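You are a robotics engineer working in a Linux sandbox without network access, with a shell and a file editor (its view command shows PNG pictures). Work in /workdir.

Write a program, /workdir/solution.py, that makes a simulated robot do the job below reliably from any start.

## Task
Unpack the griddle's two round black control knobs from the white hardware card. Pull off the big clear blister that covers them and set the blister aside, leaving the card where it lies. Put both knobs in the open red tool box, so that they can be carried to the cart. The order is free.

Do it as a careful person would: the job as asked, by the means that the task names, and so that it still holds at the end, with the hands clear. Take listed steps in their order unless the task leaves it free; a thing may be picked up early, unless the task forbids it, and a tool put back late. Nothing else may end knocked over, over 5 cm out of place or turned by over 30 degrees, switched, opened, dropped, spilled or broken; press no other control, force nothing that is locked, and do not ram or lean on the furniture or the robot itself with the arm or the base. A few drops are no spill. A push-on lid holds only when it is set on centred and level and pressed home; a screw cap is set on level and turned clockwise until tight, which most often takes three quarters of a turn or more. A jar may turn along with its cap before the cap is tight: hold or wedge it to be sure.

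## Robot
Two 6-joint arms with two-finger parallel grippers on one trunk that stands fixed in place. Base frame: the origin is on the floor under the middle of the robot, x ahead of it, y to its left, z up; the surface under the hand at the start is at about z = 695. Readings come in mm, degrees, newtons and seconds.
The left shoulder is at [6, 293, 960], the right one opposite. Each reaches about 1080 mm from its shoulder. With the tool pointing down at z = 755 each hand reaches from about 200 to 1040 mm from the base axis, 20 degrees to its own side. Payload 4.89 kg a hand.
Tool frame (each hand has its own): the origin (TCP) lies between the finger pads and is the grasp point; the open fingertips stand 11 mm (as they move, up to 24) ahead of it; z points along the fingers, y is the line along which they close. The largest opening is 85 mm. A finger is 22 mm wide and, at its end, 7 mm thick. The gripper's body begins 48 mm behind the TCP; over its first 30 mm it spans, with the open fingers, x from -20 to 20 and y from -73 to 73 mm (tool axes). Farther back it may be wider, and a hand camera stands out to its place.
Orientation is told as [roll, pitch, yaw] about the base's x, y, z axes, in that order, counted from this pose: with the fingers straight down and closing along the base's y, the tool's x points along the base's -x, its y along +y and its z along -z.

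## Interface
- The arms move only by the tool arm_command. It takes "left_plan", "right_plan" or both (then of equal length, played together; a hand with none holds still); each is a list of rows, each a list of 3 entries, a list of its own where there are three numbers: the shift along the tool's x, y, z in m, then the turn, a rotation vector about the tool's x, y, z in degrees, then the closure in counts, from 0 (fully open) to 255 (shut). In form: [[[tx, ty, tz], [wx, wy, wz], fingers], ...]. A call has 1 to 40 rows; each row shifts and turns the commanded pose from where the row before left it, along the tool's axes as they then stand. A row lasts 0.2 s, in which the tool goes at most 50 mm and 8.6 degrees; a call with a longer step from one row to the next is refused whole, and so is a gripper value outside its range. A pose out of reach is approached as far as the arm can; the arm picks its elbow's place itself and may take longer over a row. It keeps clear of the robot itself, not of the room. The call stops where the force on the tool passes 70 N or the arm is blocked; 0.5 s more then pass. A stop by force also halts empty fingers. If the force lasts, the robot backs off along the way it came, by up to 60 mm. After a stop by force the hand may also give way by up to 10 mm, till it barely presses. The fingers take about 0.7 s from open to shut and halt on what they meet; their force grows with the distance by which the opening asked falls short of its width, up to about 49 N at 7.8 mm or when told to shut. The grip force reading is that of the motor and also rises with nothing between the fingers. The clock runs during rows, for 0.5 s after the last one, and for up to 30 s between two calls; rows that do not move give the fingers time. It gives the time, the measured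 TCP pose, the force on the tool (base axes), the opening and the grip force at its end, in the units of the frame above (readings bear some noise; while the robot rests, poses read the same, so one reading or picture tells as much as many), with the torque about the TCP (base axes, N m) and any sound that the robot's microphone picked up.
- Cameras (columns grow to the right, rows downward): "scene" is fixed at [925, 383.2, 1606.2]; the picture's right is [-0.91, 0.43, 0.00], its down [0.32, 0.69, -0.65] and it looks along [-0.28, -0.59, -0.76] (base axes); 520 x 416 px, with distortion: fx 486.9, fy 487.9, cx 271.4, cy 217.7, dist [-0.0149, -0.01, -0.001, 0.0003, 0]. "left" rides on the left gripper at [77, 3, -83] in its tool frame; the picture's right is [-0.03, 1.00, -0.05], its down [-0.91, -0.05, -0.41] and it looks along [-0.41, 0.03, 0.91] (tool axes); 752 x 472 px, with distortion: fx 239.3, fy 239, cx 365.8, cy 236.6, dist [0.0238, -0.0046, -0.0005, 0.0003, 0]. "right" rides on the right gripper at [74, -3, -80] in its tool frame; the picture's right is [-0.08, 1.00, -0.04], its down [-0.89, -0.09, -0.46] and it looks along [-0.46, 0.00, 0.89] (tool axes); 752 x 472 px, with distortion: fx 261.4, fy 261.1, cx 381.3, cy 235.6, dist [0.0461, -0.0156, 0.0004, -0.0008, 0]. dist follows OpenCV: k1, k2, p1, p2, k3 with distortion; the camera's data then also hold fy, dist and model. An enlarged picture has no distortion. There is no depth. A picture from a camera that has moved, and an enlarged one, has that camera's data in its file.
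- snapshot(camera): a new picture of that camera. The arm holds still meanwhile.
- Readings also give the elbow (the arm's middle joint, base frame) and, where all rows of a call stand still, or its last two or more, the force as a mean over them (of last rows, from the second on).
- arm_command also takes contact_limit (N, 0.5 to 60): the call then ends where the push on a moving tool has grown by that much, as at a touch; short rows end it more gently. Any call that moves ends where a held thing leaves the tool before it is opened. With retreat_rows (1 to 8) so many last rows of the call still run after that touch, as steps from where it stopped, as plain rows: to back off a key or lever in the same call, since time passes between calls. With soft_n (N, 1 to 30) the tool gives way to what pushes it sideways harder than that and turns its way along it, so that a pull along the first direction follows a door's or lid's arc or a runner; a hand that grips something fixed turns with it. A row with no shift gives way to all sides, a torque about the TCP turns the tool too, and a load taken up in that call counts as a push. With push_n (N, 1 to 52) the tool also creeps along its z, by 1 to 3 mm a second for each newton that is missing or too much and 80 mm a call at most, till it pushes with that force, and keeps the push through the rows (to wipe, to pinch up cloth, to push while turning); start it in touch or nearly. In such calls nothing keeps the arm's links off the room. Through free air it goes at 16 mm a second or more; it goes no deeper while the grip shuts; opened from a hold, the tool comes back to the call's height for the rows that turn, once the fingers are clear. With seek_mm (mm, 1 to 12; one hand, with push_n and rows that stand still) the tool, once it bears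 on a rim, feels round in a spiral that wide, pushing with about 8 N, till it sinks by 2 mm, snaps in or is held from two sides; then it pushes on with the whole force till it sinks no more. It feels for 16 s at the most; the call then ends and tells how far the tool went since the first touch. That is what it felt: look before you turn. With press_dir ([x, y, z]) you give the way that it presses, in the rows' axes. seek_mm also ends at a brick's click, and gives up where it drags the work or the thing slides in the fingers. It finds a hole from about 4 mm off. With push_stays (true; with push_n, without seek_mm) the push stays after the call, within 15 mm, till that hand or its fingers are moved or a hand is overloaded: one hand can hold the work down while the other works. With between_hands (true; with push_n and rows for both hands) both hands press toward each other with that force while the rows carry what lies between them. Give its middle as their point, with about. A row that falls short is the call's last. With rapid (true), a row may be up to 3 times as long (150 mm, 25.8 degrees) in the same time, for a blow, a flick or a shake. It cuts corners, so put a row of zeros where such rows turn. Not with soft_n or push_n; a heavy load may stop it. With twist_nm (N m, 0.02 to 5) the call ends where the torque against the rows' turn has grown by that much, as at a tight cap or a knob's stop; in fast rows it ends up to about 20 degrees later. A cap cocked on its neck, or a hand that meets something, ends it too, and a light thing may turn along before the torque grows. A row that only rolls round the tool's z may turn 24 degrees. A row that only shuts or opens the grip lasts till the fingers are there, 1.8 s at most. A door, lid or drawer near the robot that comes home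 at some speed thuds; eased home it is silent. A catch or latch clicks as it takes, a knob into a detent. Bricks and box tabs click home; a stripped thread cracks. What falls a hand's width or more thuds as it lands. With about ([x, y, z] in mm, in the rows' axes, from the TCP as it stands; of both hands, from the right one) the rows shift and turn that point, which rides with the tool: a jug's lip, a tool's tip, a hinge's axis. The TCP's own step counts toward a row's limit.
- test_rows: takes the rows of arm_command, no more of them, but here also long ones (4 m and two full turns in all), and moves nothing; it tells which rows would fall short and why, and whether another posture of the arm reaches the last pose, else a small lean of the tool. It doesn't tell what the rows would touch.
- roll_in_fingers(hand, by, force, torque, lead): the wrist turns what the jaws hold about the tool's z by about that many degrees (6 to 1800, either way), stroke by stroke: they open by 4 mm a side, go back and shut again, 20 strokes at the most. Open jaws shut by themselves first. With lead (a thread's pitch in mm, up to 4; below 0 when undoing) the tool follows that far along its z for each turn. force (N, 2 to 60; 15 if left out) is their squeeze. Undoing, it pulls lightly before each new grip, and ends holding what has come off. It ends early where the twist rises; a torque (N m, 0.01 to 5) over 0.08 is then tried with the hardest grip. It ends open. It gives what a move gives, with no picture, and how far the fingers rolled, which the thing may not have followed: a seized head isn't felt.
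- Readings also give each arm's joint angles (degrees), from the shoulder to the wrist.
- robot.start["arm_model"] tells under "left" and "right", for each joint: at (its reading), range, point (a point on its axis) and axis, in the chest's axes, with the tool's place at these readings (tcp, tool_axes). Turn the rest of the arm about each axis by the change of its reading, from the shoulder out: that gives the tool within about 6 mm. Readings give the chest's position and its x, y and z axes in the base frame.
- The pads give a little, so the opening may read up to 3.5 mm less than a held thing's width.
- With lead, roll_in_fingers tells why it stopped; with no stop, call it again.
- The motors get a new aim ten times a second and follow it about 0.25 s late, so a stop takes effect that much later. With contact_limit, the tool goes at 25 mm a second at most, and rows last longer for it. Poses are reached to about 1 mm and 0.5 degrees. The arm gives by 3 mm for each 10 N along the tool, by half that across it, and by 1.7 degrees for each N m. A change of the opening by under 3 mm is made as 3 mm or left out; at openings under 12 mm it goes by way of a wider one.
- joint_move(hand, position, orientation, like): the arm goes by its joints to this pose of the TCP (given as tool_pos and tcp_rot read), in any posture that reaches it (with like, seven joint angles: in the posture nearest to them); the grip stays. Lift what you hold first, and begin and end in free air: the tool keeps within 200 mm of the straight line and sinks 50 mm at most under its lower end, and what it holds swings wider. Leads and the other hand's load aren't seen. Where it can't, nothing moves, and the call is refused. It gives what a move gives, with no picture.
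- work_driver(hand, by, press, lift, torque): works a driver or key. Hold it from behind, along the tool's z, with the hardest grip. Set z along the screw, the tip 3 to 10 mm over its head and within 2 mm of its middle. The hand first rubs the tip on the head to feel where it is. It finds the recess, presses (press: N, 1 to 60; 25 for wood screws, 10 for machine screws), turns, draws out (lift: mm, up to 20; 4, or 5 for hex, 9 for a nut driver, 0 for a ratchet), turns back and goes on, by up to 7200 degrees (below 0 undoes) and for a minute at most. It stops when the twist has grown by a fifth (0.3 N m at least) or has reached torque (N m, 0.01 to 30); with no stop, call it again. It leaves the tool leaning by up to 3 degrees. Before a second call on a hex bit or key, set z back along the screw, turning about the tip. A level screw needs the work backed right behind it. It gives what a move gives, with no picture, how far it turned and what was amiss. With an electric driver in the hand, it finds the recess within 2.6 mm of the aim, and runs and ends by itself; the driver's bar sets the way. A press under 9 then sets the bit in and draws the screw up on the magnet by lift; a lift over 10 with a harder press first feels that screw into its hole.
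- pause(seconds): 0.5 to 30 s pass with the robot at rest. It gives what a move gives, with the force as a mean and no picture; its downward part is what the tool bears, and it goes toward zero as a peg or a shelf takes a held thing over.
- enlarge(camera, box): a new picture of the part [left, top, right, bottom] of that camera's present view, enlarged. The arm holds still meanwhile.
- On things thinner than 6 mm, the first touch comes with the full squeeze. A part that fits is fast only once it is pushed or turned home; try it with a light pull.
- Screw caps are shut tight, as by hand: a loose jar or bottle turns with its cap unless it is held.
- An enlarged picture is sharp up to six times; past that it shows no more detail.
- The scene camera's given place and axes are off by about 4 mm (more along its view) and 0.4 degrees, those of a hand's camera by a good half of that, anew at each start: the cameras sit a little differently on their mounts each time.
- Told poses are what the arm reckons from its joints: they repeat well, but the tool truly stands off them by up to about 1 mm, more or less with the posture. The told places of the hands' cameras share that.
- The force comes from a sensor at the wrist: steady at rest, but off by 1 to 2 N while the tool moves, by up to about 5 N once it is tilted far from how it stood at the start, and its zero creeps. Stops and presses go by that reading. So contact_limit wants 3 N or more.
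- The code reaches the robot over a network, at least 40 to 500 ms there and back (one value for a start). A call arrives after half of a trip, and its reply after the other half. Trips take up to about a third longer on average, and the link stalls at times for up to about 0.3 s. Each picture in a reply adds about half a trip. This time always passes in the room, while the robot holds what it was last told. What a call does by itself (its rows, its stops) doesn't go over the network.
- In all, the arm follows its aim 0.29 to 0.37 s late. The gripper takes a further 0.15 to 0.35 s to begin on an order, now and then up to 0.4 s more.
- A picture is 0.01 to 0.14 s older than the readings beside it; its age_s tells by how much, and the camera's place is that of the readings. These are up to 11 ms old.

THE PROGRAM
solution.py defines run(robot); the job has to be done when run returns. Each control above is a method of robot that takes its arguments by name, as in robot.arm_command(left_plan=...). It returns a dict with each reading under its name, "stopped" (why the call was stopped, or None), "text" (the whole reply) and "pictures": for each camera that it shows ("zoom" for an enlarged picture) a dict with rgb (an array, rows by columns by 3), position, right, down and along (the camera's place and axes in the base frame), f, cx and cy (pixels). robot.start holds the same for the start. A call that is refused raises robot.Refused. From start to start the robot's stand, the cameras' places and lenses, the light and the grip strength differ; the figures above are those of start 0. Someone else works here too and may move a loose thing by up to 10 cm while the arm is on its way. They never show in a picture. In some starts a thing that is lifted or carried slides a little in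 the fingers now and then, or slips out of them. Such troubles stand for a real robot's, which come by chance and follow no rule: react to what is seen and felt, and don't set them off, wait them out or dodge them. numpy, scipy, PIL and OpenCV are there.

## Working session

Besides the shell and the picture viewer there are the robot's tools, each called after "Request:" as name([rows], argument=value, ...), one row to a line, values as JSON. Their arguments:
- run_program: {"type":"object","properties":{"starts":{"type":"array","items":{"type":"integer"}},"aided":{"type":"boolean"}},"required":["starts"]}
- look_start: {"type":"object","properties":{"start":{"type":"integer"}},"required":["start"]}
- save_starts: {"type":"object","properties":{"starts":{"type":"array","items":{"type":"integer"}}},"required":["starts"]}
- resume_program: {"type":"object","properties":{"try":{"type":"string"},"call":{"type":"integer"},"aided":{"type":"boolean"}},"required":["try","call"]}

Start 0 reads:
clock: 0.0
left_tool_pos: [557.0, 61.8, 1058.3]
left_tcp_rot: [0.0, 0.1, 0.0]
left_wrist_force: [0.0, 0.0, 0.0]
left_torque: [0.0, 0.0, 0.0]
left_grip_width: 85.3
left_grip_force: 0.0
left_joint angles: [23.1, 15.3, 0.0, 84.9, 100.2, 90.0, 23.1]
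left_elbow: [160.0, 369.9, 1370.1]
right_tool_pos: [621.6, -367.1, 1107.2]
right_tcp_rot: [0.0, 0.0, 0.0]
right_wrist_force: [0.0, 0.0, 0.0]
right_torque: [0.0, 0.0, 0.0]
right_grip_width: 85.3
right_grip_force: 0.0
right_joint angles: [-8.3, 7.8, 0.0, 86.9, 94.6, 90.0, -8.3]
right_elbow: [118.0, -421.0, 1381.0]
chest position: [-0.0, 0.1, 959.9]
chest axes: [[1.0, 0.0, 0.0], [0.0, 1.0, 0.0], [0.0, 0.0, 1.0]]
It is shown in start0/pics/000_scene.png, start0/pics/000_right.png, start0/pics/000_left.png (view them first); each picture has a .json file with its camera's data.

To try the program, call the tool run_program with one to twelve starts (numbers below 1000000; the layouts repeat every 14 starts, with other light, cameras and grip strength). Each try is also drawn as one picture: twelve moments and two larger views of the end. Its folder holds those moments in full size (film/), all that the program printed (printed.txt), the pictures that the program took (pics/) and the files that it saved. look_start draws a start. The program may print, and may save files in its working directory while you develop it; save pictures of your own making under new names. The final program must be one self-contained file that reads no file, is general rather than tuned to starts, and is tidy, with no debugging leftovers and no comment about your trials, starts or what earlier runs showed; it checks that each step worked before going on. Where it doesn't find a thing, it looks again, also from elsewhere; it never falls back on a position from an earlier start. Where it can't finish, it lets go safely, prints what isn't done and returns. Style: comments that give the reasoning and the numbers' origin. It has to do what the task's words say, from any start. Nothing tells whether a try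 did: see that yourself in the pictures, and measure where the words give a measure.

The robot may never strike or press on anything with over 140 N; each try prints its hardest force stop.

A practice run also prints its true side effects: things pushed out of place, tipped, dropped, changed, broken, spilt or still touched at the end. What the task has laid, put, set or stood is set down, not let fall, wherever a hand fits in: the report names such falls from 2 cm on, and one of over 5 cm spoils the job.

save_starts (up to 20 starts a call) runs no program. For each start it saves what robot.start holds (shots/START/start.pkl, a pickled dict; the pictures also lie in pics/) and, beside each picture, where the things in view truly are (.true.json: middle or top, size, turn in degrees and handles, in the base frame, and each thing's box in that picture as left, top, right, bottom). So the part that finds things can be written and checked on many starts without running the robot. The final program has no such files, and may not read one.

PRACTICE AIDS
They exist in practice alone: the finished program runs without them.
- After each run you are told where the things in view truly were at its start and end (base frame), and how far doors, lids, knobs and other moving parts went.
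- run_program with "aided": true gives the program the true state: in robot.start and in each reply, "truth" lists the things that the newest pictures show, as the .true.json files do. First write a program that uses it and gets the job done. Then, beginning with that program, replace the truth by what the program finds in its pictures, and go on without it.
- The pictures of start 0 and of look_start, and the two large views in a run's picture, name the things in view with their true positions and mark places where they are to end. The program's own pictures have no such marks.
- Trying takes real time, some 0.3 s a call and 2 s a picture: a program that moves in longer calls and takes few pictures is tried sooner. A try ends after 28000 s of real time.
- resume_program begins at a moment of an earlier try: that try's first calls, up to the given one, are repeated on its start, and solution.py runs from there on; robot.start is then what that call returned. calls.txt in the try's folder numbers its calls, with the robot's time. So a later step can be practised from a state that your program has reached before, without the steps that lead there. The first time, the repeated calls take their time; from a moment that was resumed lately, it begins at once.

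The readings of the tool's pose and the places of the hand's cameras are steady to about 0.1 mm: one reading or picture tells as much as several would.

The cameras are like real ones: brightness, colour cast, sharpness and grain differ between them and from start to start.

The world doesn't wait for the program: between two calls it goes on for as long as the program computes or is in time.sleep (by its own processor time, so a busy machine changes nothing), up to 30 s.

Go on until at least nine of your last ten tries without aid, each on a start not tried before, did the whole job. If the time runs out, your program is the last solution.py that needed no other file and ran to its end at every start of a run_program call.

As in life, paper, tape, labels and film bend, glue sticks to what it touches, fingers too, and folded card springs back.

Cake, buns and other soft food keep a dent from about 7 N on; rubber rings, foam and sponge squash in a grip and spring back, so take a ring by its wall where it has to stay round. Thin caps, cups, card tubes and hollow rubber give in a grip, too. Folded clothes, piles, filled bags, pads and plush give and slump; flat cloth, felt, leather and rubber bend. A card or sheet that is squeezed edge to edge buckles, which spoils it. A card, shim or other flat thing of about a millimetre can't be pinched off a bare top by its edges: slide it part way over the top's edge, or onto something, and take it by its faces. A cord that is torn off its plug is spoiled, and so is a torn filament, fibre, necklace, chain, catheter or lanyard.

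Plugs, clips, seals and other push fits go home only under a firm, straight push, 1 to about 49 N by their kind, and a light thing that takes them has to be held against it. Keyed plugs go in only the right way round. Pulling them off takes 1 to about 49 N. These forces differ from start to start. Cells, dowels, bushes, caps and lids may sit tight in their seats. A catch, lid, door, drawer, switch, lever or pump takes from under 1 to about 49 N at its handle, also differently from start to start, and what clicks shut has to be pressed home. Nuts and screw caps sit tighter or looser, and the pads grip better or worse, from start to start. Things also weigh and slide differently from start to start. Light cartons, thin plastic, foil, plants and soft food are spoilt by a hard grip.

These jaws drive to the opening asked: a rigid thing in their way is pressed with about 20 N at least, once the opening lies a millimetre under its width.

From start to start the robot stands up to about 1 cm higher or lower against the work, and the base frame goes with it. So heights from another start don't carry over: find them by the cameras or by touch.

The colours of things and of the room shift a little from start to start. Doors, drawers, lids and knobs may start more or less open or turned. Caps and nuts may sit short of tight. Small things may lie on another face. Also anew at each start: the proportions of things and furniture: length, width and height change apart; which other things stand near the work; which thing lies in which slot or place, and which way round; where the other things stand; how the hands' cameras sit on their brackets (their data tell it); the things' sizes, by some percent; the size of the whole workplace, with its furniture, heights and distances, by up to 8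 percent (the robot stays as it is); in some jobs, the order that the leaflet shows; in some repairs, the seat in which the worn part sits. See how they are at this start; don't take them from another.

```bash
cd /workdir; ls -laR . | head -50; cat start0/pics/*.json
```

```text
.:
total 16
drwxr-xr-x  4 agent agent 4096 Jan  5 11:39 .
drwxr-xr-x 22 root  root  4096 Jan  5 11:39 ..
drwxr-xr-x  2 agent agent 4096 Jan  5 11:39 pics
drwxr-xr-x  3 agent agent 4096 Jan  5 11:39 start0

./pics:
total 8
drwxr-xr-x 2 agent agent 4096 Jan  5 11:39 .
drwxr-xr-x 4 agent agent 4096 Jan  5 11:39 ..

./start0:
total 12
drwxr-xr-x 3 agent agent 4096 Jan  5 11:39 .
drwxr-xr-x 4 agent agent 4096 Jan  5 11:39 ..
drwxr-xr-x 2 agent agent 4096 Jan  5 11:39 pics

./start0/pics:
total 1464
drwxr-xr-x 2 agent agent   4096 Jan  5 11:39 .
drwxr-xr-x 3 agent agent   4096 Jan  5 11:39 ..
-rw-r--r-- 1 agent agent    270 Jan  1  1970 000_left.json
-rw-r--r-- 1 agent agent 547026 Jan  1  1970 000_left.png
-rw-r--r-- 1 agent agent    275 Jan  1  1970 000_right.json
-rw-r--r-- 1 agent agent 595317 Jan  1  1970 000_right.png
-rw-r--r-- 1 agent agent    269 Jan  1  1970 000_scene.json
-rw-r--r-- 1 agent agent 330122 Jan  1  1970 000_scene.png
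{"position": [480.4, 65.5, 1142.1], "right": [0.03, 0.9983, 0.0501], "down": [0.9131, -0.0479, 0.4049], "along": [0.4065, 0.0336, -0.913], "f": 239.3, "cx": 365.8, "cy": 236.6, "fy": 239.0, "dist": [0.0238, -0.0046, -0.0005, 0.0003, 0], "model": "radial", "age_s": 0.08}{"position": [548.0, -370.3, 1187.8], "right": [0.0819, 0.9958, 0.041], "down": [0.8851, -0.0916, 0.4562], "along": [0.458, -0.0011, -0.8889], "f": 261.4, "cx": 381.3, "cy": 235.6, "fy": 261.1, "dist": [0.0461, -0.0156, 0.0004, -0.0008, 0], "model": "radial", "age_s": 0.093}{"position": [925.0, 383.2, 1606.2], "right": [-0.905, 0.4253, 0.0], "down": [0.3243, 0.69, -0.6471], "along": [-0.2753, -0.5857, -0.7624], "f": 486.9, "cx": 271.4, "cy": 217.7, "fy": 487.9, "dist": [-0.0149, -0.01, -0.001, 0.0003, 0], "model": "radial", "age_s": 0.09}
```

View /workdir/start0/pics/000_scene.png

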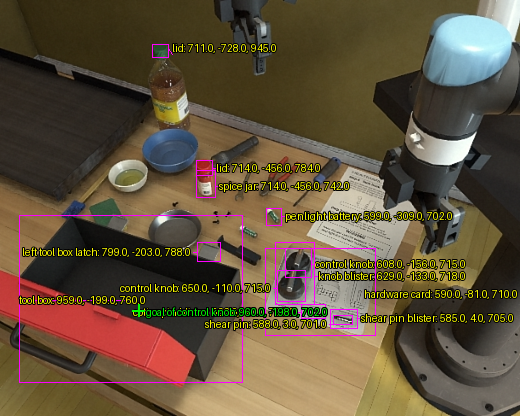

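View /workdir/start0/pics/000_right.png

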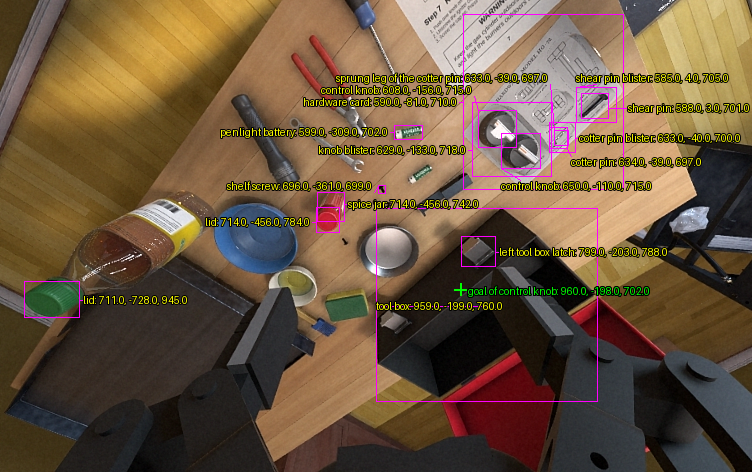

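View /workdir/start0/pics/000_left.png

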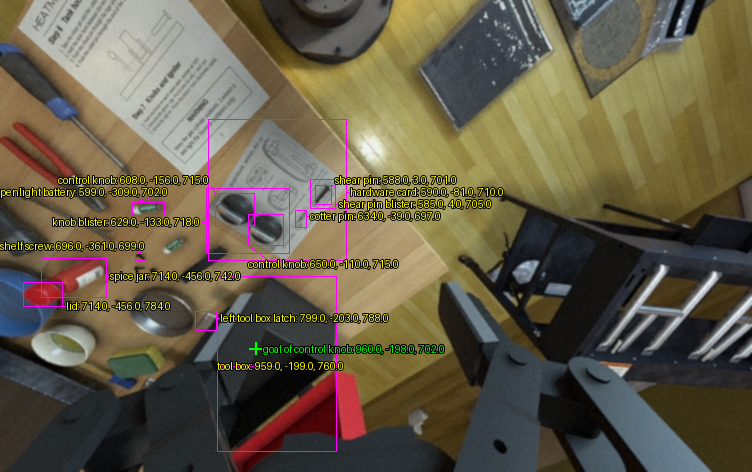

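Request:
save_starts(starts=[0,1,2,3,4,5,6,7,8,9,10,11,12,13,14,15,16,17,18,19])

```text
shots/0: start.pkl, pics/000_scene.true.json, pics/000_right.true.json, pics/000_left.true.json
shots/1: start.pkl, pics/000_scene.true.json, pics/000_right.true.json, pics/000_left.true.json
shots/2: start.pkl, pics/000_scene.true.json, pics/000_right.true.json, pics/000_left.true.json
shots/3: start.pkl, pics/000_scene.true.json, pics/000_right.true.json, pics/000_left.true.json
shots/4: start.pkl, pics/000_scene.true.json, pics/000_right.true.json, pics/000_left.true.json
shots/5: start.pkl, pics/000_scene.true.json, pics/000_right.true.json, pics/000_left.true.json
shots/6: start.pkl, pics/000_scene.true.json, pics/000_right.true.json, pics/000_left.true.json
shots/7: start.pkl, pics/000_scene.true.json, pics/000_right.true.json, pics/000_left.true.json
shots/8: start.pkl, pics/000_scene.true.json, pics/000_right.true.json, pics/000_left.true.json
shots/9: start.pkl, pics/000_scene.true.json, pics/000_right.true.json, pics/000_left.true.json
shots/10: start.pkl, pics/000_scene.true.json, pics/000_right.true.json, pics/000_left.true.json
shots/11: start.pkl, pics/000_scene.true.json, pics/000_right.true.json, pics/000_left.true.json
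shots/12: start.pkl, pics/000_scene.true.json, pics/000_right.true.json, pics/000_left.true.json
shots/13: start.pkl, pics/000_scene.true.json, pics/000_right.true.json, pics/000_left.true.json
shots/14: start.pkl, pics/000_scene.true.json, pics/000_right.true.json, pics/000_left.true.json
shots/15: start.pkl, pics/000_scene.true.json, pics/000_right.true.json, pics/000_left.true.json
shots/16: start.pkl, pics/000_scene.true.json, pics/000_right.true.json, pics/000_left.true.json
shots/17: start.pkl, pics/000_scene.true.json, pics/000_right.true.json, pics/000_left.true.json
shots/18: start.pkl, pics/000_scene.true.json, pics/000_right.true.json, pics/000_left.true.json
shots/19: start.pkl, pics/000_scene.true.json, pics/000_right.true.json, pics/000_left.true.json
```

```bash
cd /workdir; ls -R shots | head -30; cat shots/0/pics/*scene.true.json; nproc; free -g; python3 -V; pip list 2>/dev/null
```

```text
shots:
0
1
10
11
12
13
14
15
16
17
18
19
2
3
4
5
6
7
8
9

shots/0:
pics
start.pkl

shots/0/pics:
000_left.json
000_left.png
000_left.true.json
{"time_s": 0.0, "things": [{"name": "hardware card", "centre": [590.0, -81.0, 710.0], "size": [208.0, 168.0, 29.0], "yaw": 138.0, "tilt": 0, "foot_top_z": [695.0, 724.0], "box": [265, 248, 375, 335]}, {"name": "control knob", "centre": [608.0, -156.0, 715.0], "size": [57.0, 55.0, 38.0], "yaw": 138.0, "tilt": 0, "foot_top_z": [696.0, 734.0], "box": [285, 248, 311, 277]}, {"name": "tool box", "centre": [959.0, -199.0, 760.0], "size": [389.0, 202.0, 130.0], "yaw": -46.0, "tilt": 0, "foot_top_z": [695.0, 825.0], "box": [19, 215, 242, 382]}, {"name": "control knob", "centre": [650.0, -110.0, 715.0], "size": [57.0, 55.0, 38.0], "yaw": 142.0, "tilt": 0, "foot_top_z": [696.0, 734.0], "box": [277, 270, 305, 301]}, {"name": "lid", "centre":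 [714.0, -456.0, 784.0], "size": [37.0, 37.0, 17.0], "yaw": 66.0, "tilt": 0, "foot_top_z": [776.0, 793.0], "box": [196, 160, 212, 175]}, {"name": "shear pin blister", "centre": [585.0, 4.0, 705.0], "size": [53.0, 22.0, 17.0], "yaw": 138.0, "tilt": 0, "foot_top_z": [697.0, 714.0], "box": [330, 309, 357, 328]}, {"name": "shear pin", "centre": [588.0, 3.0, 701.0], "size": [39.0, 13.0, 13.0], "yaw": -44.0, "tilt": 16, "foot_top_z": [691.0, 711.0], "box": [333, 315, 352, 324]}, {"name": "cotter pin blister", "centre": [633.0, -40.0, 700.0], "size": [50.0, 20.0, 7.0], "yaw": 138.0, "tilt": 0, "foot_top_z": [697.0, 704.0], "box": [301, 304, 325, 318]}, {"name": "sprung leg of the cotter pin", "centre": [633.0, -39.0, 697.0], "moves": "turns", "axis": [0.0, 0.0, -1.0], "pivot": [647.0, -44.0, 697.0], "now": -0.0, "shut_open": [0.0, 12.0]}, {"name": "cotter pin", "centre": [634.0, -39.0, 697.0], "size": [2.0, 12.0, 37.0], "yaw": -22.0, "tilt": 90, "foot_top_z": [696.0, 698.0]}, {"name": "knob blister", "centre": [629.0, -133.0, 718.0], "size": [67.0, 131.0, 44.0], "yaw": 138.0, "tilt": 0, "foot_top_z": [697.0, 740.0], "box": [275, 242, 314, 304]}, {"name": "spice jar", "centre": [714.0, -456.0, 742.0], "size": [41.0, 41.0, 94.0], "yaw": 66.0, "tilt": 0, "foot_top_z": [695.0, 790.0], "box": [196, 170, 215, 197]}, {"name": "left tool box latch", "centre": [799.0, -203.0, 788.0], "handles": [[782.0, -219.0, 784.0]], "moves": "turns", "axis": [0.7, -0.72, 0.0], "pivot": [813.0, -189.0, 790.0], "now": 80.0, "shut_open": [0.0, 80.0], "box": [197, 242, 220, 261]}, {"name": "lid", "centre": [711.0, -728.0, 945.0], "size": [37.0, 37.0, 17.0], "yaw": 129.0, "tilt": 0, "foot_top_z": [936.0, 953.0], "box": [152, 44, 168, 57]}, {"name": "penlight battery", "centre": [599.0, -309.0, 702.0], "size":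 [13.0, 13.0, 48.0], "yaw": 7.0, "tilt": 90, "foot_top_z": [694.0, 710.0], "box": [266, 208, 281, 225]}, {"name": "shelf screw", "centre": [696.0, -361.0, 699.0], "size": [11.0, 10.0, 15.0], "yaw": 114.0, "tilt": 103, "foot_top_z": [693.0, 706.0]}]}2
               total        used        free      shared  buff/cache   available
Mem:               3           0           3           0           0           3
Swap:              0           0           0
Python 3.13.15
```

```bash
cd /workdir; cat > lst.py <<'E'
import json,pickle,glob
for s in range(20):
    st=pickle.load(open(f'shots/{s}/start.pkl','rb'))
    T={}
    print('=====',s,st['left_tool_pos'],st['left_tcp_rot'],st['right_tool_pos'],st['right_tcp_rot'],st['pictures']['scene']['position'],st['pictures']['scene']['rgb'].shape,st['pictures']['left']['rgb'].shape)
    for c in ['scene','left','right']:
        for t in json.load(open(f'shots/{s}/pics/000_{c}.true.json'))['things']:
            T.setdefault((t['name'],tuple(t['centre'])),[t,''])[1]+=c[0]
    for (n,c),(t,cs) in sorted(T.items()):
        if n in('hardware card','control knob','tool box','knob blister','shear pin blister','cotter pin blister'): print('  ',n,c,t.get('size'),t.get('yaw'),t.get('foot_top_z'),cs)
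    print('   others',sorted(set(n for n,c in T)))
st=pickle.load(open(f'shots/0/start.pkl','rb'))
for k,v in st.items():
    if k!='pictures': print(k,v)
print({k:v for k,v in st['pictures']['left'].items() if k!='rgb'})
E
python3 lst.py; python3 -c "
import cv2,scipy,numpy;print(cv2.__version__,scipy.__version__,numpy.__version__)"; python3 -c "import torch"; python3 -c "import sklearn"; python3 -c "import matplotlib"; which gcc g++ cc
```

```text
===== 0 [557.0, 61.8, 1058.3] [0.0, 0.1, 0.0] [621.6, -367.1, 1107.2] [0.0, 0.0, 0.0] [ 925.   383.2 1606.2] (416, 520, 3) (472, 752, 3)
   control knob (608.0, -156.0, 715.0) [57.0, 55.0, 38.0] 138.0 [696.0, 734.0] slr
   control knob (650.0, -110.0, 715.0) [57.0, 55.0, 38.0] 142.0 [696.0, 734.0] slr
   cotter pin blister (633.0, -40.0, 700.0) [50.0, 20.0, 7.0] 138.0 [697.0, 704.0] slr
   hardware card (590.0, -81.0, 710.0) [208.0, 168.0, 29.0] 138.0 [695.0, 724.0] slr
   knob blister (629.0, -133.0, 718.0) [67.0, 131.0, 44.0] 138.0 [697.0, 740.0] slr
   shear pin blister (585.0, 4.0, 705.0) [53.0, 22.0, 17.0] 138.0 [697.0, 714.0] slr
   tool box (959.0, -199.0, 760.0) [389.0, 202.0, 130.0] -46.0 [695.0, 825.0] slr
   others ['control knob', 'cotter pin', 'cotter pin blister', 'hardware card', 'knob blister', 'left tool box latch', 'lid', 'penlight battery', 'shear pin', 'shear pin blister', 'shelf screw', 'spice jar', 'sprung leg of the cotter pin', 'tool box']
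===== 1 [407.7, 432.9, 1234.5] [0.0, 0.0, 0.0] [471.9, 47.3, 1173.9] [0.0, 0.0, 0.0] [  -6.7  997.8 1501.3] (416, 520, 3) (472, 752, 3)
   control knob (491.0, 513.0, 830.0) [66.0, 63.0, 43.0] -168.0 [808.0, 851.0] slr
   control knob (500.0, 443.0, 830.0) [66.0, 63.0, 43.0] -172.0 [808.0, 851.0] slr
   cotter pin blister (417.0, 550.0, 812.0) [57.0, 23.0, 8.0] -172.0 [809.0, 816.0] slr
   hardware card (421.0, 482.0, 823.0) [239.0, 194.0, 32.0] -172.0 [807.0, 839.0] slr
   knob blister (495.0, 478.0, 832.0) [77.0, 151.0, 48.0] -172.0 [809.0, 856.0] slr
   shear pin blister (343.0, 540.0, 818.0) [61.0, 25.0, 19.0] -172.0 [809.0, 827.0] slr
   tool box (737.0, 782.0, 878.0) [406.0, 248.0, 141.0] 6.0 [807.0, 949.0] slr
   others ['control knob', 'cotter pin', 'cotter pin blister', 'cross screwdriver', 'hardware card', 'instruction sheet', 'knob blister', 'left tool box latch', 'pliers', 'shear pin', 'shear pin blister', 'sprung leg of the cotter pin', 'tool box']
===== 2 [547.0, 122.3, 1149.3] [0.0, 0.0, 0.0] [583.7, -254.2, 1161.6] [0.0, 0.0, 0.1] [1275.4 -738.7 1482.6] (416, 520, 3) (472, 752, 3)
   control knob (643.0, -99.0, 788.0) [64.0, 61.0, 42.0] 139.0 [767.0, 809.0] slr
   control knob (688.0, -48.0, 788.0) [64.0, 61.0, 42.0] 143.0 [767.0, 809.0] slr
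   cotter pin blister (669.0, 28.0, 771.0) [54.0, 22.0, 8.0] 139.0 [767.0, 775.0] slr
   hardware card (622.0, -17.0, 781.0) [227.0, 184.0, 31.0] 139.0 [766.0, 796.0] slr
   knob blister (665.0, -73.0, 790.0) [74.0, 143.0, 46.0] 139.0 [767.0, 813.0] slr
   shear pin blister (616.0, 75.0, 776.0) [58.0, 24.0, 18.0] 139.0 [767.0, 785.0] slr
   tool box (1044.0, -118.0, 828.0) [447.0, 239.0, 124.0] -39.0 [766.0, 890.0] slr
   others ['control knob', 'cotter pin', 'cotter pin blister', 'cross screwdriver', 'hardware card', 'instruction sheet', 'knob blister', 'left tool box latch', 'penlight battery', 'salt mill', 'shear pin', 'shear pin blister', 'sprung leg of the cotter pin', 'tool box']
===== 3 [535.4, 166.0, 1181.3] [0.1, 0.1, 0.0] [571.7, -398.7, 1165.7] [0.0, -0.1, 0.0] [ 861.8 -695.8 1720.7] (416, 520, 3) (472, 752, 3)
   control knob (661.0, -111.0, 812.0) [64.0, 61.0, 42.0] 153.0 [791.0, 833.0] slr
   control knob (717.0, -55.0, 812.0) [64.0, 61.0, 42.0] 152.0 [791.0, 833.0] slr
   hardware card (637.0, -23.0, 806.0) [247.0, 200.0, 33.0] 139.0 [790.0, 823.0] slr
   shear pin blister (629.0, 77.0, 801.0) [63.0, 26.0, 19.0] 139.0 [791.0, 811.0] slr
   tool box (1038.0, -144.0, 856.0) [426.0, 230.0, 132.0] -42.0 [790.0, 922.0] slr
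   others ['control knob', 'cross screwdriver', 'hardware card', 'lid', 'penlight battery', 'pliers', 'salt mill', 'shear pin', 'shear pin blister', 'shelf screw', 'spanner', 'tool box', 'torch']
===== 4 [436.3, 185.3, 1225.1] [0.1, 0.0, -0.1] [447.4, -157.0, 1201.7] [0.0, 0.0, 0.0] [ 726.   607.  1648.5] (416, 520, 3) (472, 752, 3)
   control knob (619.0, -49.0, 802.0) [64.0, 61.0, 42.0] 136.0 [781.0, 823.0] slr
   control knob (668.0, 1.0, 802.0) [64.0, 61.0, 42.0] 140.0 [781.0, 823.0] slr
   hardware card (602.0, 36.0, 796.0) [233.0, 189.0, 32.0] 136.0 [780.0, 812.0] slr
   tool box (1011.0, 15.0, 850.0) [392.0, 233.0, 140.0] -44.0 [780.0, 920.0] slr
   others ['control knob', 'hardware card', 'instruction sheet', 'tool box']
===== 5 [473.8, -21.8, 1155.4] [0.0, 0.0, 0.0] [507.8, -595.7, 1073.7] [0.0, -0.1, 0.0] [1172.2 -338.9 1685.5] (416, 520, 3) (472, 752, 3)
   control knob (448.0, -502.0, 749.0) [59.0, 56.0, 39.0] 52.0 [730.0, 769.0] slr
   control knob (514.0, -503.0, 749.0) [59.0, 56.0, 39.0] 93.0 [730.0, 769.0] slr
   cotter pin blister (558.0, -440.0, 734.0) [53.0, 22.0, 7.0] 89.0 [730.0, 738.0] slr
   hardware card (495.0, -435.0, 744.0) [221.0, 178.0, 29.0] 89.0 [729.0, 758.0] slr
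   knob blister (481.0, -502.0, 752.0) [71.0, 139.0, 44.0] 89.0 [730.0, 774.0] slr
   tool box (758.0, -735.0, 789.0) [382.0, 219.0, 121.0] -85.0 [729.0, 850.0] slr
   others ['control knob', 'cotter pin', 'cotter pin blister', 'hardware card', 'knob blister', 'left tool box latch', 'penlight battery', 'right tool box latch', 'shelf screw', 'sprung leg of the cotter pin', 'tank hook', 'tool box']
===== 6 [457.7, 530.4, 1132.7] [0.0, 0.0, 0.0] [469.1, 69.4, 1127.0] [0.0, 0.0, 0.0] [1183.9 -236.6 1851.7] (416, 520, 3) (472, 752, 3)
   control knob (505.0, 481.0, 784.0) [63.0, 60.0, 41.0] -167.0 [763.0, 805.0] slr
   control knob (516.0, 414.0, 784.0) [63.0, 60.0, 41.0] 180.0 [763.0, 805.0] slr
   cotter pin blister (435.0, 515.0, 767.0) [54.0, 22.0, 8.0] -171.0 [764.0, 771.0] slr
   hardware card (440.0, 450.0, 777.0) [227.0, 184.0, 30.0] -171.0 [762.0, 793.0] slr
   knob blister (511.0, 448.0, 786.0) [73.0, 143.0, 45.0] -171.0 [764.0, 809.0] slr
   shear pin blister (365.0, 504.0, 773.0) [58.0, 24.0, 18.0] -171.0 [764.0, 781.0] slr
   tool box (761.0, 743.0, 829.0) [426.0, 224.0, 134.0] -1.0 [762.0, 896.0] slr
   others ['control knob', 'cotter pin', 'cotter pin blister', 'cross screwdriver', 'dish soap', 'hardware card', 'instruction sheet', 'knob blister', 'left tool box latch', 'penlight battery', 'shear pin', 'shear pin blister', 'sprung leg of the cotter pin', 'tank hook', 'tool box']
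===== 7 [547.4, 121.4, 1136.6] [0.0, 0.0, 0.0] [565.4, -360.7, 1094.4] [0.0, -0.1, 0.0] [1044.2 -706.5 1454.3] (416, 520, 3) (472, 752, 3)
   control knob (612.0, -89.0, 727.0) [58.0, 55.0, 38.0] 173.0 [708.0, 746.0] slr
   control knob (657.0, -41.0, 727.0) [58.0, 55.0, 38.0] 94.0 [708.0, 746.0] slr
   hardware card (594.0, -9.0, 721.0) [222.0, 179.0, 28.0] 137.0 [707.0, 735.0] slr
   shear pin blister (590.0, 81.0, 716.0) [57.0, 24.0, 17.0] 137.0 [708.0, 725.0] slr
   tool box (956.0, -95.0, 768.0) [377.0, 214.0, 123.0] -40.0 [707.0, 830.0] slr
   others ['control knob', 'cross screwdriver', 'hardware card', 'lid', 'penlight battery', 'pliers', 'shear pin', 'shear pin blister', 'shelf screw', 'spanner', 'spice jar', 'tool box', 'torch']
===== 8 [517.7, 213.0, 1135.5] [0.1, 0.1, 0.0] [534.7, -169.1, 1139.4] [0.0, 0.0, 0.0] [1284.3 -405.4 1669.8] (416, 520, 3) (472, 752, 3)
   control knob (598.0, -45.0, 799.0) [64.0, 60.0, 42.0] 132.0 [778.0, 820.0] slr
   control knob (654.0, 7.0, 799.0) [64.0, 60.0, 42.0] 142.0 [778.0, 820.0] slr
   cotter pin blister (640.0, 85.0, 782.0) [57.0, 23.0, 8.0] 132.0 [778.0, 786.0] slr
   hardware card (586.0, 43.0, 792.0) [239.0, 193.0, 31.0] 132.0 [777.0, 808.0] slr
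   knob blister (624.0, -21.0, 801.0) [77.0, 150.0, 46.0] 132.0 [778.0, 824.0] slr
   shear pin blister (590.0, 140.0, 787.0) [61.0, 25.0, 18.0] 132.0 [778.0, 796.0] slr
   tool box (1015.0, -6.0, 839.0) [431.0, 251.0, 124.0] -37.0 [777.0, 901.0] slr
   others ['control knob', 'cotter pin', 'cotter pin blister', 'cross screwdriver', 'hardware card', 'instruction sheet', 'knob blister', 'lid', 'penlight battery', 'shear pin', 'shear pin blister', 'spice jar', 'sprung leg of the cotter pin', 'tool box']
===== 9 [525.8, 547.4, 1165.9] [0.0, 0.0, 0.0] [469.2, 66.5, 1150.4] [-0.1, 0.2, 0.2] [1103.2  787.4 1750.6] (416, 520, 3) (472, 752, 3)
   control knob (543.0, 511.0, 807.0) [65.0, 62.0, 43.0] -121.0 [785.0, 828.0] slr
   control knob (557.0, 442.0, 807.0) [65.0, 62.0, 43.0] -169.0 [785.0, 828.0] slr
   cotter pin blister (468.0, 543.0, 790.0) [56.0, 23.0, 8.0] -169.0 [786.0, 794.0] slr
   hardware card (476.0, 476.0, 800.0) [237.0, 191.0, 32.0] -169.0 [784.0, 817.0] slr
   knob blister (550.0, 477.0, 810.0) [77.0, 149.0, 49.0] -169.0 [786.0, 834.0] slr
   shear pin blister (396.0, 529.0, 795.0) [60.0, 25.0, 19.0] -169.0 [786.0, 805.0] slr
   tool box (818.0, 742.0, 856.0) [408.0, 233.0, 143.0] -3.0 [784.0, 927.0] slr
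   others ['control knob', 'cotter pin', 'cotter pin blister', 'cross screwdriver', 'hardware card', 'instruction sheet', 'knob blister', 'left tool box latch', 'penlight battery', 'salt mill', 'shear pin', 'shear pin blister', 'sprung leg of the cotter pin', 'tank hook', 'tool box']
===== 10 [525.6, 195.3, 1131.2] [0.0, 0.0, 0.0] [523.2, -200.7, 1140.4] [0.0, 0.0, 0.0] [1260.2 -615.6 1401. ] (416, 520, 3) (472, 752, 3)
   control knob (585.0, -67.0, 724.0) [57.0, 55.0, 38.0] 96.0 [706.0, 743.0] slr
   control knob (635.0, -27.0, 724.0) [57.0, 55.0, 38.0] 133.0 [706.0, 743.0] slr
   hardware card (579.0, 13.0, 719.0) [217.0, 175.0, 28.0] 129.0 [705.0, 733.0] slr
   knob blister (610.0, -47.0, 727.0) [70.0, 136.0, 43.0] 129.0 [706.0, 748.0] slr
   shear pin blister (588.0, 100.0, 714.0) [55.0, 23.0, 17.0] 129.0 [706.0, 722.0] slr
   tool box (988.0, -47.0, 768.0) [402.0, 208.0, 127.0] -43.0 [705.0, 832.0] slr
   others ['control knob', 'cross screwdriver', 'hardware card', 'knob blister', 'penlight battery', 'shear pin', 'shear pin blister', 'tool box']
===== 11 [522.8, 202.0, 1127.5] [0.0, 0.0, 0.0] [672.0, -279.8, 1053.2] [0.0, 0.0, 0.0] [1299.8  123.9 1585.6] (416, 520, 3) (472, 752, 3)
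   control knob (608.0, -67.0, 711.0) [57.0, 54.0, 38.0] 141.0 [692.0, 730.0] slr
   control knob (647.0, -19.0, 711.0) [57.0, 54.0, 38.0] 168.0 [692.0, 730.0] slr
   hardware card (586.0, 7.0, 705.0) [208.0, 168.0, 27.0] 141.0 [691.0, 719.0] slr
   tool box (969.0, -26.0, 751.0) [376.0, 212.0, 120.0] -37.0 [691.0, 811.0] slr
   others ['control knob', 'cross screwdriver', 'hardware card', 'left tool box latch', 'lid', 'penlight battery', 'pliers', 'salt mill', 'shelf screw', 'spanner', 'tool box', 'torch']
===== 12 [474.0, 601.9, 1164.6] [0.0, 0.1, 0.0] [387.2, 27.4, 1213.0] [0.0, 0.0, 0.0] [ 884.5 -360.5 1546.7] (416, 520, 3) (472, 752, 3)
   control knob (523.0, 391.0, 827.0) [65.0, 62.0, 43.0] 167.0 [805.0, 848.0] slr
   control knob (539.0, 461.0, 827.0) [65.0, 62.0, 43.0] 171.0 [805.0, 848.0] slr
   cotter pin blister (482.0, 523.0, 809.0) [58.0, 24.0, 8.0] 167.0 [805.0, 813.0] slr
   hardware card (461.0, 456.0, 820.0) [243.0, 196.0, 31.0] 167.0 [804.0, 835.0] slr
   knob blister (531.0, 426.0, 829.0) [78.0, 153.0, 47.0] 167.0 [805.0, 852.0] slr
   shear pin blister (408.0, 539.0, 815.0) [62.0, 26.0, 18.0] 167.0 [805.0, 824.0] slr
   tool box (828.0, 685.0, 871.0) [447.0, 246.0, 135.0] 7.0 [804.0, 939.0] slr
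   others ['control knob', 'cotter pin', 'cotter pin blister', 'hardware card', 'instruction sheet', 'knob blister', 'left tool box latch', 'lid', 'shear pin', 'shear pin blister', 'spice jar', 'sprung leg of the cotter pin', 'tank hook', 'tool box', 'tool box lid']
===== 13 [426.1, 594.3, 1144.8] [0.0, 0.0, -0.1] [381.9, 69.3, 1120.1] [0.0, -0.1, 0.0] [1386.2  536.2 1585.9] (416, 520, 3) (472, 752, 3)
   control knob (526.0, 407.0, 805.0) [65.0, 62.0, 43.0] 123.0 [784.0, 827.0] slr
   control knob (535.0, 485.0, 805.0) [65.0, 62.0, 43.0] -178.0 [784.0, 827.0] slr
   cotter pin blister (467.0, 535.0, 788.0) [58.0, 24.0, 8.0] 178.0 [784.0, 792.0] slr
   hardware card (459.0, 466.0, 798.0) [245.0, 198.0, 31.0] 178.0 [783.0, 814.0] slr
   knob blister (533.0, 449.0, 807.0) [79.0, 154.0, 47.0] 178.0 [784.0, 831.0] slr
   shear pin blister (391.0, 538.0, 793.0) [63.0, 26.0, 18.0] 178.0 [784.0, 802.0] slr
   tool box (827.0, 718.0, 856.0) [425.0, 234.0, 146.0] -1.0 [783.0, 928.0] slr
   others ['control knob', 'cotter pin', 'cotter pin blister', 'cross screwdriver', 'hardware card', 'instruction sheet', 'knob blister', 'left tool box latch', 'salt shaker', 'shear pin', 'shear pin blister', 'sprung leg of the cotter pin', 'tool box']
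===== 14 [536.7, 159.3, 1065.4] [0.1, 0.1, -0.1] [603.4, -366.5, 1054.0] [0.0, -0.1, 0.1] [ 947.   475.7 1507.1] (416, 520, 3) (472, 752, 3)
   control knob (608.0, -156.0, 715.0) [57.0, 55.0, 38.0] 138.0 [696.0, 734.0] slr
   control knob (650.0, -110.0, 715.0) [57.0, 55.0, 38.0] 142.0 [696.0, 734.0] slr
   hardware card (590.0, -81.0, 710.0) [208.0, 168.0, 29.0] 138.0 [695.0, 724.0] slr
   tool box (959.0, -199.0, 760.0) [389.0, 202.0, 130.0] -46.0 [695.0, 825.0] slr
   others ['control knob', 'cross screwdriver', 'hardware card', 'left tool box latch', 'lid', 'penlight battery', 'pliers', 'shelf screw', 'spanner', 'spice jar', 'tool box', 'torch']
===== 15 [489.1, 526.5, 1191.8] [0.1, 0.0, -0.1] [387.4, 16.7, 1216.6] [0.0, 0.0, 0.0] [1116.6   27.7 1743.8] (416, 520, 3) (472, 752, 3)
   control knob (491.0, 513.0, 830.0) [66.0, 63.0, 43.0] -168.0 [808.0, 851.0] slr
   control knob (500.0, 443.0, 830.0) [66.0, 63.0, 43.0] -172.0 [808.0, 851.0] slr
   cotter pin blister (417.0, 550.0, 812.0) [57.0, 23.0, 8.0] -172.0 [809.0, 816.0] slr
   hardware card (421.0, 482.0, 823.0) [239.0, 194.0, 32.0] -172.0 [807.0, 839.0] slr
   knob blister (495.0, 478.0, 832.0) [77.0, 151.0, 48.0] -172.0 [809.0, 856.0] slr
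   shear pin blister (343.0, 540.0, 818.0) [61.0, 25.0, 19.0] -172.0 [809.0, 827.0] slr
   tool box (737.0, 782.0, 878.0) [406.0, 248.0, 141.0] 6.0 [807.0, 949.0] slr
   others ['control knob', 'cotter pin', 'cotter pin blister', 'hardware card', 'instruction sheet', 'knob blister', 'left tool box latch', 'penlight battery', 'shear pin', 'shear pin blister', 'sprung leg of the cotter pin', 'tank hook', 'tool box']
===== 16 [546.8, 122.1, 1127.8] [0.1, 0.1, 0.0] [601.6, -352.0, 1166.9] [0.0, 0.0, 0.0] [1320.7 -618.7 1555. ] (416, 520, 3) (472, 752, 3)
   control knob (643.0, -99.0, 788.0) [64.0, 61.0, 42.0] 139.0 [767.0, 809.0] slr
   control knob (688.0, -48.0, 788.0) [64.0, 61.0, 42.0] 143.0 [767.0, 809.0] slr
   cotter pin blister (669.0, 28.0, 771.0) [54.0, 22.0, 8.0] 139.0 [767.0, 775.0] slr
   hardware card (622.0, -17.0, 781.0) [227.0, 184.0, 31.0] 139.0 [766.0, 796.0] slr
   knob blister (665.0, -73.0, 790.0) [74.0, 143.0, 46.0] 139.0 [767.0, 813.0] slr
   shear pin blister (616.0, 75.0, 776.0) [58.0, 24.0, 18.0] 139.0 [767.0, 785.0] slr
   tool box (1044.0, -118.0, 828.0) [447.0, 239.0, 124.0] -39.0 [766.0, 890.0] slr
   others ['control knob', 'cotter pin', 'cotter pin blister', 'cross screwdriver', 'hardware card', 'knob blister', 'penlight battery', 'pliers', 'salt mill', 'shear pin', 'shear pin blister', 'spanner', 'sprung leg of the cotter pin', 'tool box', 'torch']
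===== 17 [439.1, 179.2, 1228.3] [0.0, 0.0, 0.0] [483.0, -284.2, 1209.0] [0.0, 0.0, 0.0] [ 875.4  438.3 1770.4] (416, 520, 3) (472, 752, 3)
   control knob (661.0, -111.0, 812.0) [64.0, 61.0, 42.0] 153.0 [791.0, 833.0] slr
   control knob (717.0, -55.0, 812.0) [64.0, 61.0, 42.0] 152.0 [791.0, 833.0] slr
   hardware card (637.0, -22.0, 806.0) [247.0, 200.0, 33.0] 140.0 [790.0, 823.0] slr
   tool box (1039.0, -144.0, 856.0) [426.0, 230.0, 132.0] -42.0 [790.0, 922.0] slr
   others ['control knob', 'cross screwdriver', 'hardware card', 'instruction sheet', 'pliers', 'tool box']
===== 18 [545.4, 256.6, 1172.1] [0.0, 0.1, 0.0] [438.8, -181.2, 1236.2] [0.0, 0.1, 0.0] [1413.2 -216.4 1580.2] (416, 520, 3) (472, 752, 3)
   control knob (619.0, -49.0, 802.0) [64.0, 61.0, 42.0] 136.0 [781.0, 823.0] slr
   control knob (668.0, 1.0, 802.0) [64.0, 61.0, 42.0] 140.0 [781.0, 823.0] slr
   cotter pin blister (652.0, 80.0, 785.0) [56.0, 23.0, 8.0] 136.0 [781.0, 789.0] slr
   hardware card (602.0, 36.0, 796.0) [233.0, 189.0, 32.0] 136.0 [780.0, 812.0] slr
   shear pin blister (601.0, 131.0, 791.0) [60.0, 25.0, 19.0] 136.0 [781.0, 800.0] slr
   tool box (1011.0, 15.0, 850.0) [392.0, 233.0, 140.0] -44.0 [780.0, 920.0] slr
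   others ['control knob', 'cotter pin', 'cotter pin blister', 'hardware card', 'lid', 'salt mill', 'shear pin', 'shear pin blister', 'spice jar', 'sprung leg of the cotter pin', 'tool box']
===== 19 [474.0, -13.5, 1162.9] [0.0, 0.0, 0.0] [321.3, -500.0, 1122.8] [-0.1, 0.1, -0.1] [1052.8 -982.9 1615.4] (416, 520, 3) (472, 752, 3)
   control knob (448.0, -502.0, 749.0) [59.0, 56.0, 39.0] 52.0 [730.0, 769.0] slr
   control knob (514.0, -503.0, 749.0) [59.0, 56.0, 39.0] 93.0 [730.0, 769.0] slr
   hardware card (495.0, -435.0, 744.0) [221.0, 178.0, 29.0] 89.0 [729.0, 758.0] slr
   knob blister (481.0, -502.0, 752.0) [71.0, 139.0, 44.0] 89.0 [730.0, 774.0] slr
   tool box (757.0, -735.0, 789.0) [382.0, 219.0, 121.0] -85.0 [729.0, 850.0] slr
   others ['control knob', 'cross screwdriver', 'hardware card', 'instruction sheet', 'knob blister', 'penlight battery', 'tool box']
stopped None
text clock: 0.0
left_tool_pos: [557.0, 61.8, 1058.3]
left_tcp_rot: [0.0, 0.1, 0.0]
left_wrist_force: [0.0, 0.0, 0.0]
left_torque: [0.0, 0.0, 0.0]
left_grip_width: 85.3
left_grip_force: 0.0
left_joint angles: [23.1, 15.3, 0.0, 84.9, 100.2, 90.0, 23.1]
left_elbow: [160.0, 369.9, 1370.1]
right_tool_pos: [621.6, -367.1, 1107.2]
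right_tcp_rot: [0.0, 0.0, 0.0]
right_wrist_force: [0.0, 0.0, 0.0]
right_torque: [0.0, 0.0, 0.0]
right_grip_width: 85.3
right_grip_force: 0.0
right_joint angles: [-8.3, 7.8, 0.0, 86.9, 94.6, 90.0, -8.3]
right_elbow: [118.0, -421.0, 1381.0]
chest position: [-0.0, 0.1, 959.9]
chest axes: [[1.0, 0.0, 0.0], [0.0, 1.0, 0.0], [0.0, 0.0, 1.0]]
clock 0.0
left_tool_pos [557.0, 61.8, 1058.3]
left_tcp_rot [0.0, 0.1, 0.0]
left_wrist_force [0.0, 0.0, 0.0]
left_torque [0.0, 0.0, 0.0]
left_grip_width 85.3
left_grip_force 0.0
left_joint angles [23.1, 15.3, 0.0, 84.9, 100.2, 90.0, 23.1]
left_elbow [160.0, 369.9, 1370.1]
right_tool_pos [621.6, -367.1, 1107.2]
right_tcp_rot [0.0, 0.0, 0.0]
right_wrist_force [0.0, 0.0, 0.0]
right_torque [0.0, 0.0, 0.0]
right_grip_width 85.3
right_grip_force 0.0
right_joint angles [-8.3, 7.8, 0.0, 86.9, 94.6, 90.0, -8.3]
right_elbow [118.0, -421.0, 1381.0]
chest position [-0.0, 0.1, 959.9]
chest axes [[1.0, 0.0, 0.0], [0.0, 1.0, 0.0], [0.0, 0.0, 1.0]]
arm_model {'left': {'at': [23.13, 15.3, 0.0, 84.91, 100.18, 89.95, 23.13], 'range': [[-170.0, 170.0], [-95.0, 112.0], [0.0, 0.0], [2.0, 164.0], [-66.0, 273.0], [-170.0, 170.0], [-175.0, 175.0]], 'point': [[60.0, 420.0, 0.0], [5.8, 293.1, 0.0], [5.8, 293.1, 0.0], [160.4, 369.5, 409.9], [515.2, 218.0, 340.4], [465.3, 101.2, 340.4], [557.2, 61.8, 240.3]], 'axis': [[0.0, 0.0, -1.0], [0.3928, 0.9196, 0.0], [0.0, 0.0, 0.0], [0.3928, 0.9196, 0.0], [-0.3928, -0.9196, 0.0], [0.9196, -0.3928, -0.0006], [0.0009, 0.0005, 1.0]], 'slides': [False, False, False, False, False, False, False], 'tcp': [557.0, 61.8, 98.3], 'tool_axes': [[-1.0, -0.0001, 0.0009], [-0.0001, 1.0, -0.0005], [-0.0009, -0.0005, -1.0]]}, 'right': {'at': [-8.34, 7.76, 0.0, 86.88, 94.59, 90.0, -8.33], 'range': [[-170.0, 170.0], [-95.0, 112.0], [0.0, 0.0], [2.0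, 164.0], [-66.0, 273.0], [-170.0, 170.0], [-175.0, 175.0]], 'point': [[60.0, -420.0, 0.0], [80.0, -283.5, 0.0], [80.0, -283.5, 0.0], [117.8, -421.4, 421.1], [504.4, -478.1, 389.4], [522.8, -352.4, 389.4], [621.7, -366.9, 289.3]], 'axis': [[0.0, 0.0, 1.0], [0.145, 0.9894, 0.0], [0.0, 0.0, 0.0], [0.145, 0.9894, 0.0], [-0.145, -0.9894, 0.0], [-0.9894, 0.145, 0.0008], [-0.0008, 0.0002, -1.0]], 'slides': [False, False, False, False, False, False, False], 'tcp': [621.6, -366.9, 147.3], 'tool_axes': [[-1.0, 0.0001, 0.0008], [0.0001, 1.0, 0.0002], [-0.0008, 0.0002, -1.0]]}}
{'position': array([ 480.4,   65.5, 1142.1]), 'right': array([0.03  , 0.9983, 0.0501]), 'down': array([ 0.9131, -0.0479,  0.4049]), 'along': array([ 0.4065,  0.0336, -0.913 ]), 'f': 239.3, 'cx': 365.8, 'cy': 236.6, 'fy': 239.0, 'dist': array([ 0.0238, -0.0046, -0.0005,  0.0003,  0.    ]), 'model': 'radial', 'age_s': 0.08}
4.12.0 1.16.1 2.3.5Traceback (most recent call last):
  File "<string>", line 1, in <module>
    import torch
ModuleNotFoundError: No module named 'torch'
Traceback (most recent call last):
  File "<string>", line 1, in <module>
    import sklearn
ModuleNotFoundError: No module named 'sklearn'
Traceback (most recent call last):
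  File "<string>", line 1, in <module>
    import matplotlib
ModuleNotFoundError: No module named 'matplotlib'
which: no gcc in (/usr/local/sbin:/usr/local/bin:/usr/sbin:/usr/bin:/sbin:/bin)
which: no g++ in (/usr/local/sbin:/usr/local/bin:/usr/sbin:/usr/bin:/sbin:/bin)
which: no cc in (/usr/local/sbin:/usr/local/bin:/usr/sbin:/usr/bin:/sbin:/bin)
```

```bash
cd /workdir; mkdir -p v; cat > mont.py <<'E'
import pickle,cv2,numpy as np,sys
def mont(ims,cols,size=None):
    if size is None: size=(max(i.shape[1] for i in ims),max(i.shape[0] for i in ims))
    out=[]
    for i in ims:
        s=min(size[0]/i.shape[1],size[1]/i.shape[0])
        j=cv2.resize(i,None,fx=s,fy=s,interpolation=cv2.INTER_AREA if s<1 else cv2.INTER_CUBIC)[:size[1],:size[0]]
        c=np.zeros((size[1],size[0],3),np.uint8); c[:j.shape[0],:j.shape[1]]=j; out.append(c)
    while len(out)%cols: out.append(np.zeros_like(out[0]))
    return np.vstack([np.hstack(out[i:i+cols]) for i in range(0,len(out),cols)])
if __name__=='__main__':
    for cam in ['scene','left','right']:
        ims=[]
        for s in range(20):
            st=pickle.load(open(f'shots/{s}/start.pkl','rb'))
            p=st['pictures'][cam]
            print(s,cam,p['rgb'].shape,p['f'])
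            i=p['rgb'][...,::-1].copy(); cv2.putText(i,str(s),(5,25),0,1,(0,255,255),2); ims.append(i)
        cv2.imwrite(f'v/{cam}_a.png',mont(ims[:9],3)); cv2.imwrite(f'v/{cam}_b.png',mont(ims[9:18],3))
E
python3 mont.py
```

```text
0 scene (416, 520, 3) 486.9
1 scene (416, 520, 3) 406.6
2 scene (416, 520, 3) 436.0
3 scene (416, 520, 3) 420.6
4 scene (416, 520, 3) 424.7
5 scene (416, 520, 3) 395.1
6 scene (416, 520, 3) 537.7
7 scene (416, 520, 3) 415.9
8 scene (416, 520, 3) 378.8
9 scene (416, 520, 3) 364.3
10 scene (416, 520, 3) 425.7
11 scene (416, 520, 3) 546.4
12 scene (416, 520, 3) 407.1
13 scene (416, 520, 3) 465.1
14 scene (416, 520, 3) 491.7
15 scene (416, 520, 3) 399.6
16 scene (416, 520, 3) 408.1
17 scene (416, 520, 3) 405.3
18 scene (416, 520, 3) 379.5
19 scene (416, 520, 3) 394.9
0 left (472, 752, 3) 239.3
1 left (472, 752, 3) 289.9
2 left (472, 752, 3) 305.5
3 left (472, 752, 3) 291.2
4 left (472, 752, 3) 295.1
5 left (472, 752, 3) 294.1
6 left (472, 752, 3) 314.5
7 left (472, 752, 3) 260.2
8 left (472, 752, 3) 289.0
9 left (472, 752, 3) 278.8
10 left (472, 752, 3) 290.0
11 left (472, 752, 3) 278.0
12 left (472, 752, 3) 273.8
13 left (472, 752, 3) 295.2
14 left (472, 752, 3) 272.3
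15 left (472, 752, 3) 241.8
16 left (472, 752, 3) 281.8
17 left (472, 752, 3) 277.0
18 left (472, 752, 3) 350.2
19 left (472, 752, 3) 319.6
0 right (472, 752, 3) 261.4
1 right (472, 752, 3) 275.3
2 right (472, 752, 3) 238.7
3 right (472, 752, 3) 276.0
4 right (472, 752, 3) 278.9
5 right (472, 752, 3) 278.0
6 right (472, 752, 3) 274.1
7 right (472, 752, 3) 293.7
8 right (472, 752, 3) 237.6
9 right (472, 752, 3) 256.4
10 right (472, 752, 3) 288.9
11 right (472, 752, 3) 248.2
12 right (472, 752, 3) 280.1
13 right (472, 752, 3) 245.7
14 right (472, 752, 3) 260.1
15 right (472, 752, 3) 298.4
16 right (472, 752, 3) 308.2
17 right (472, 752, 3) 260.9
18 right (472, 752, 3) 260.1
19 right (472, 752, 3) 254.4
```

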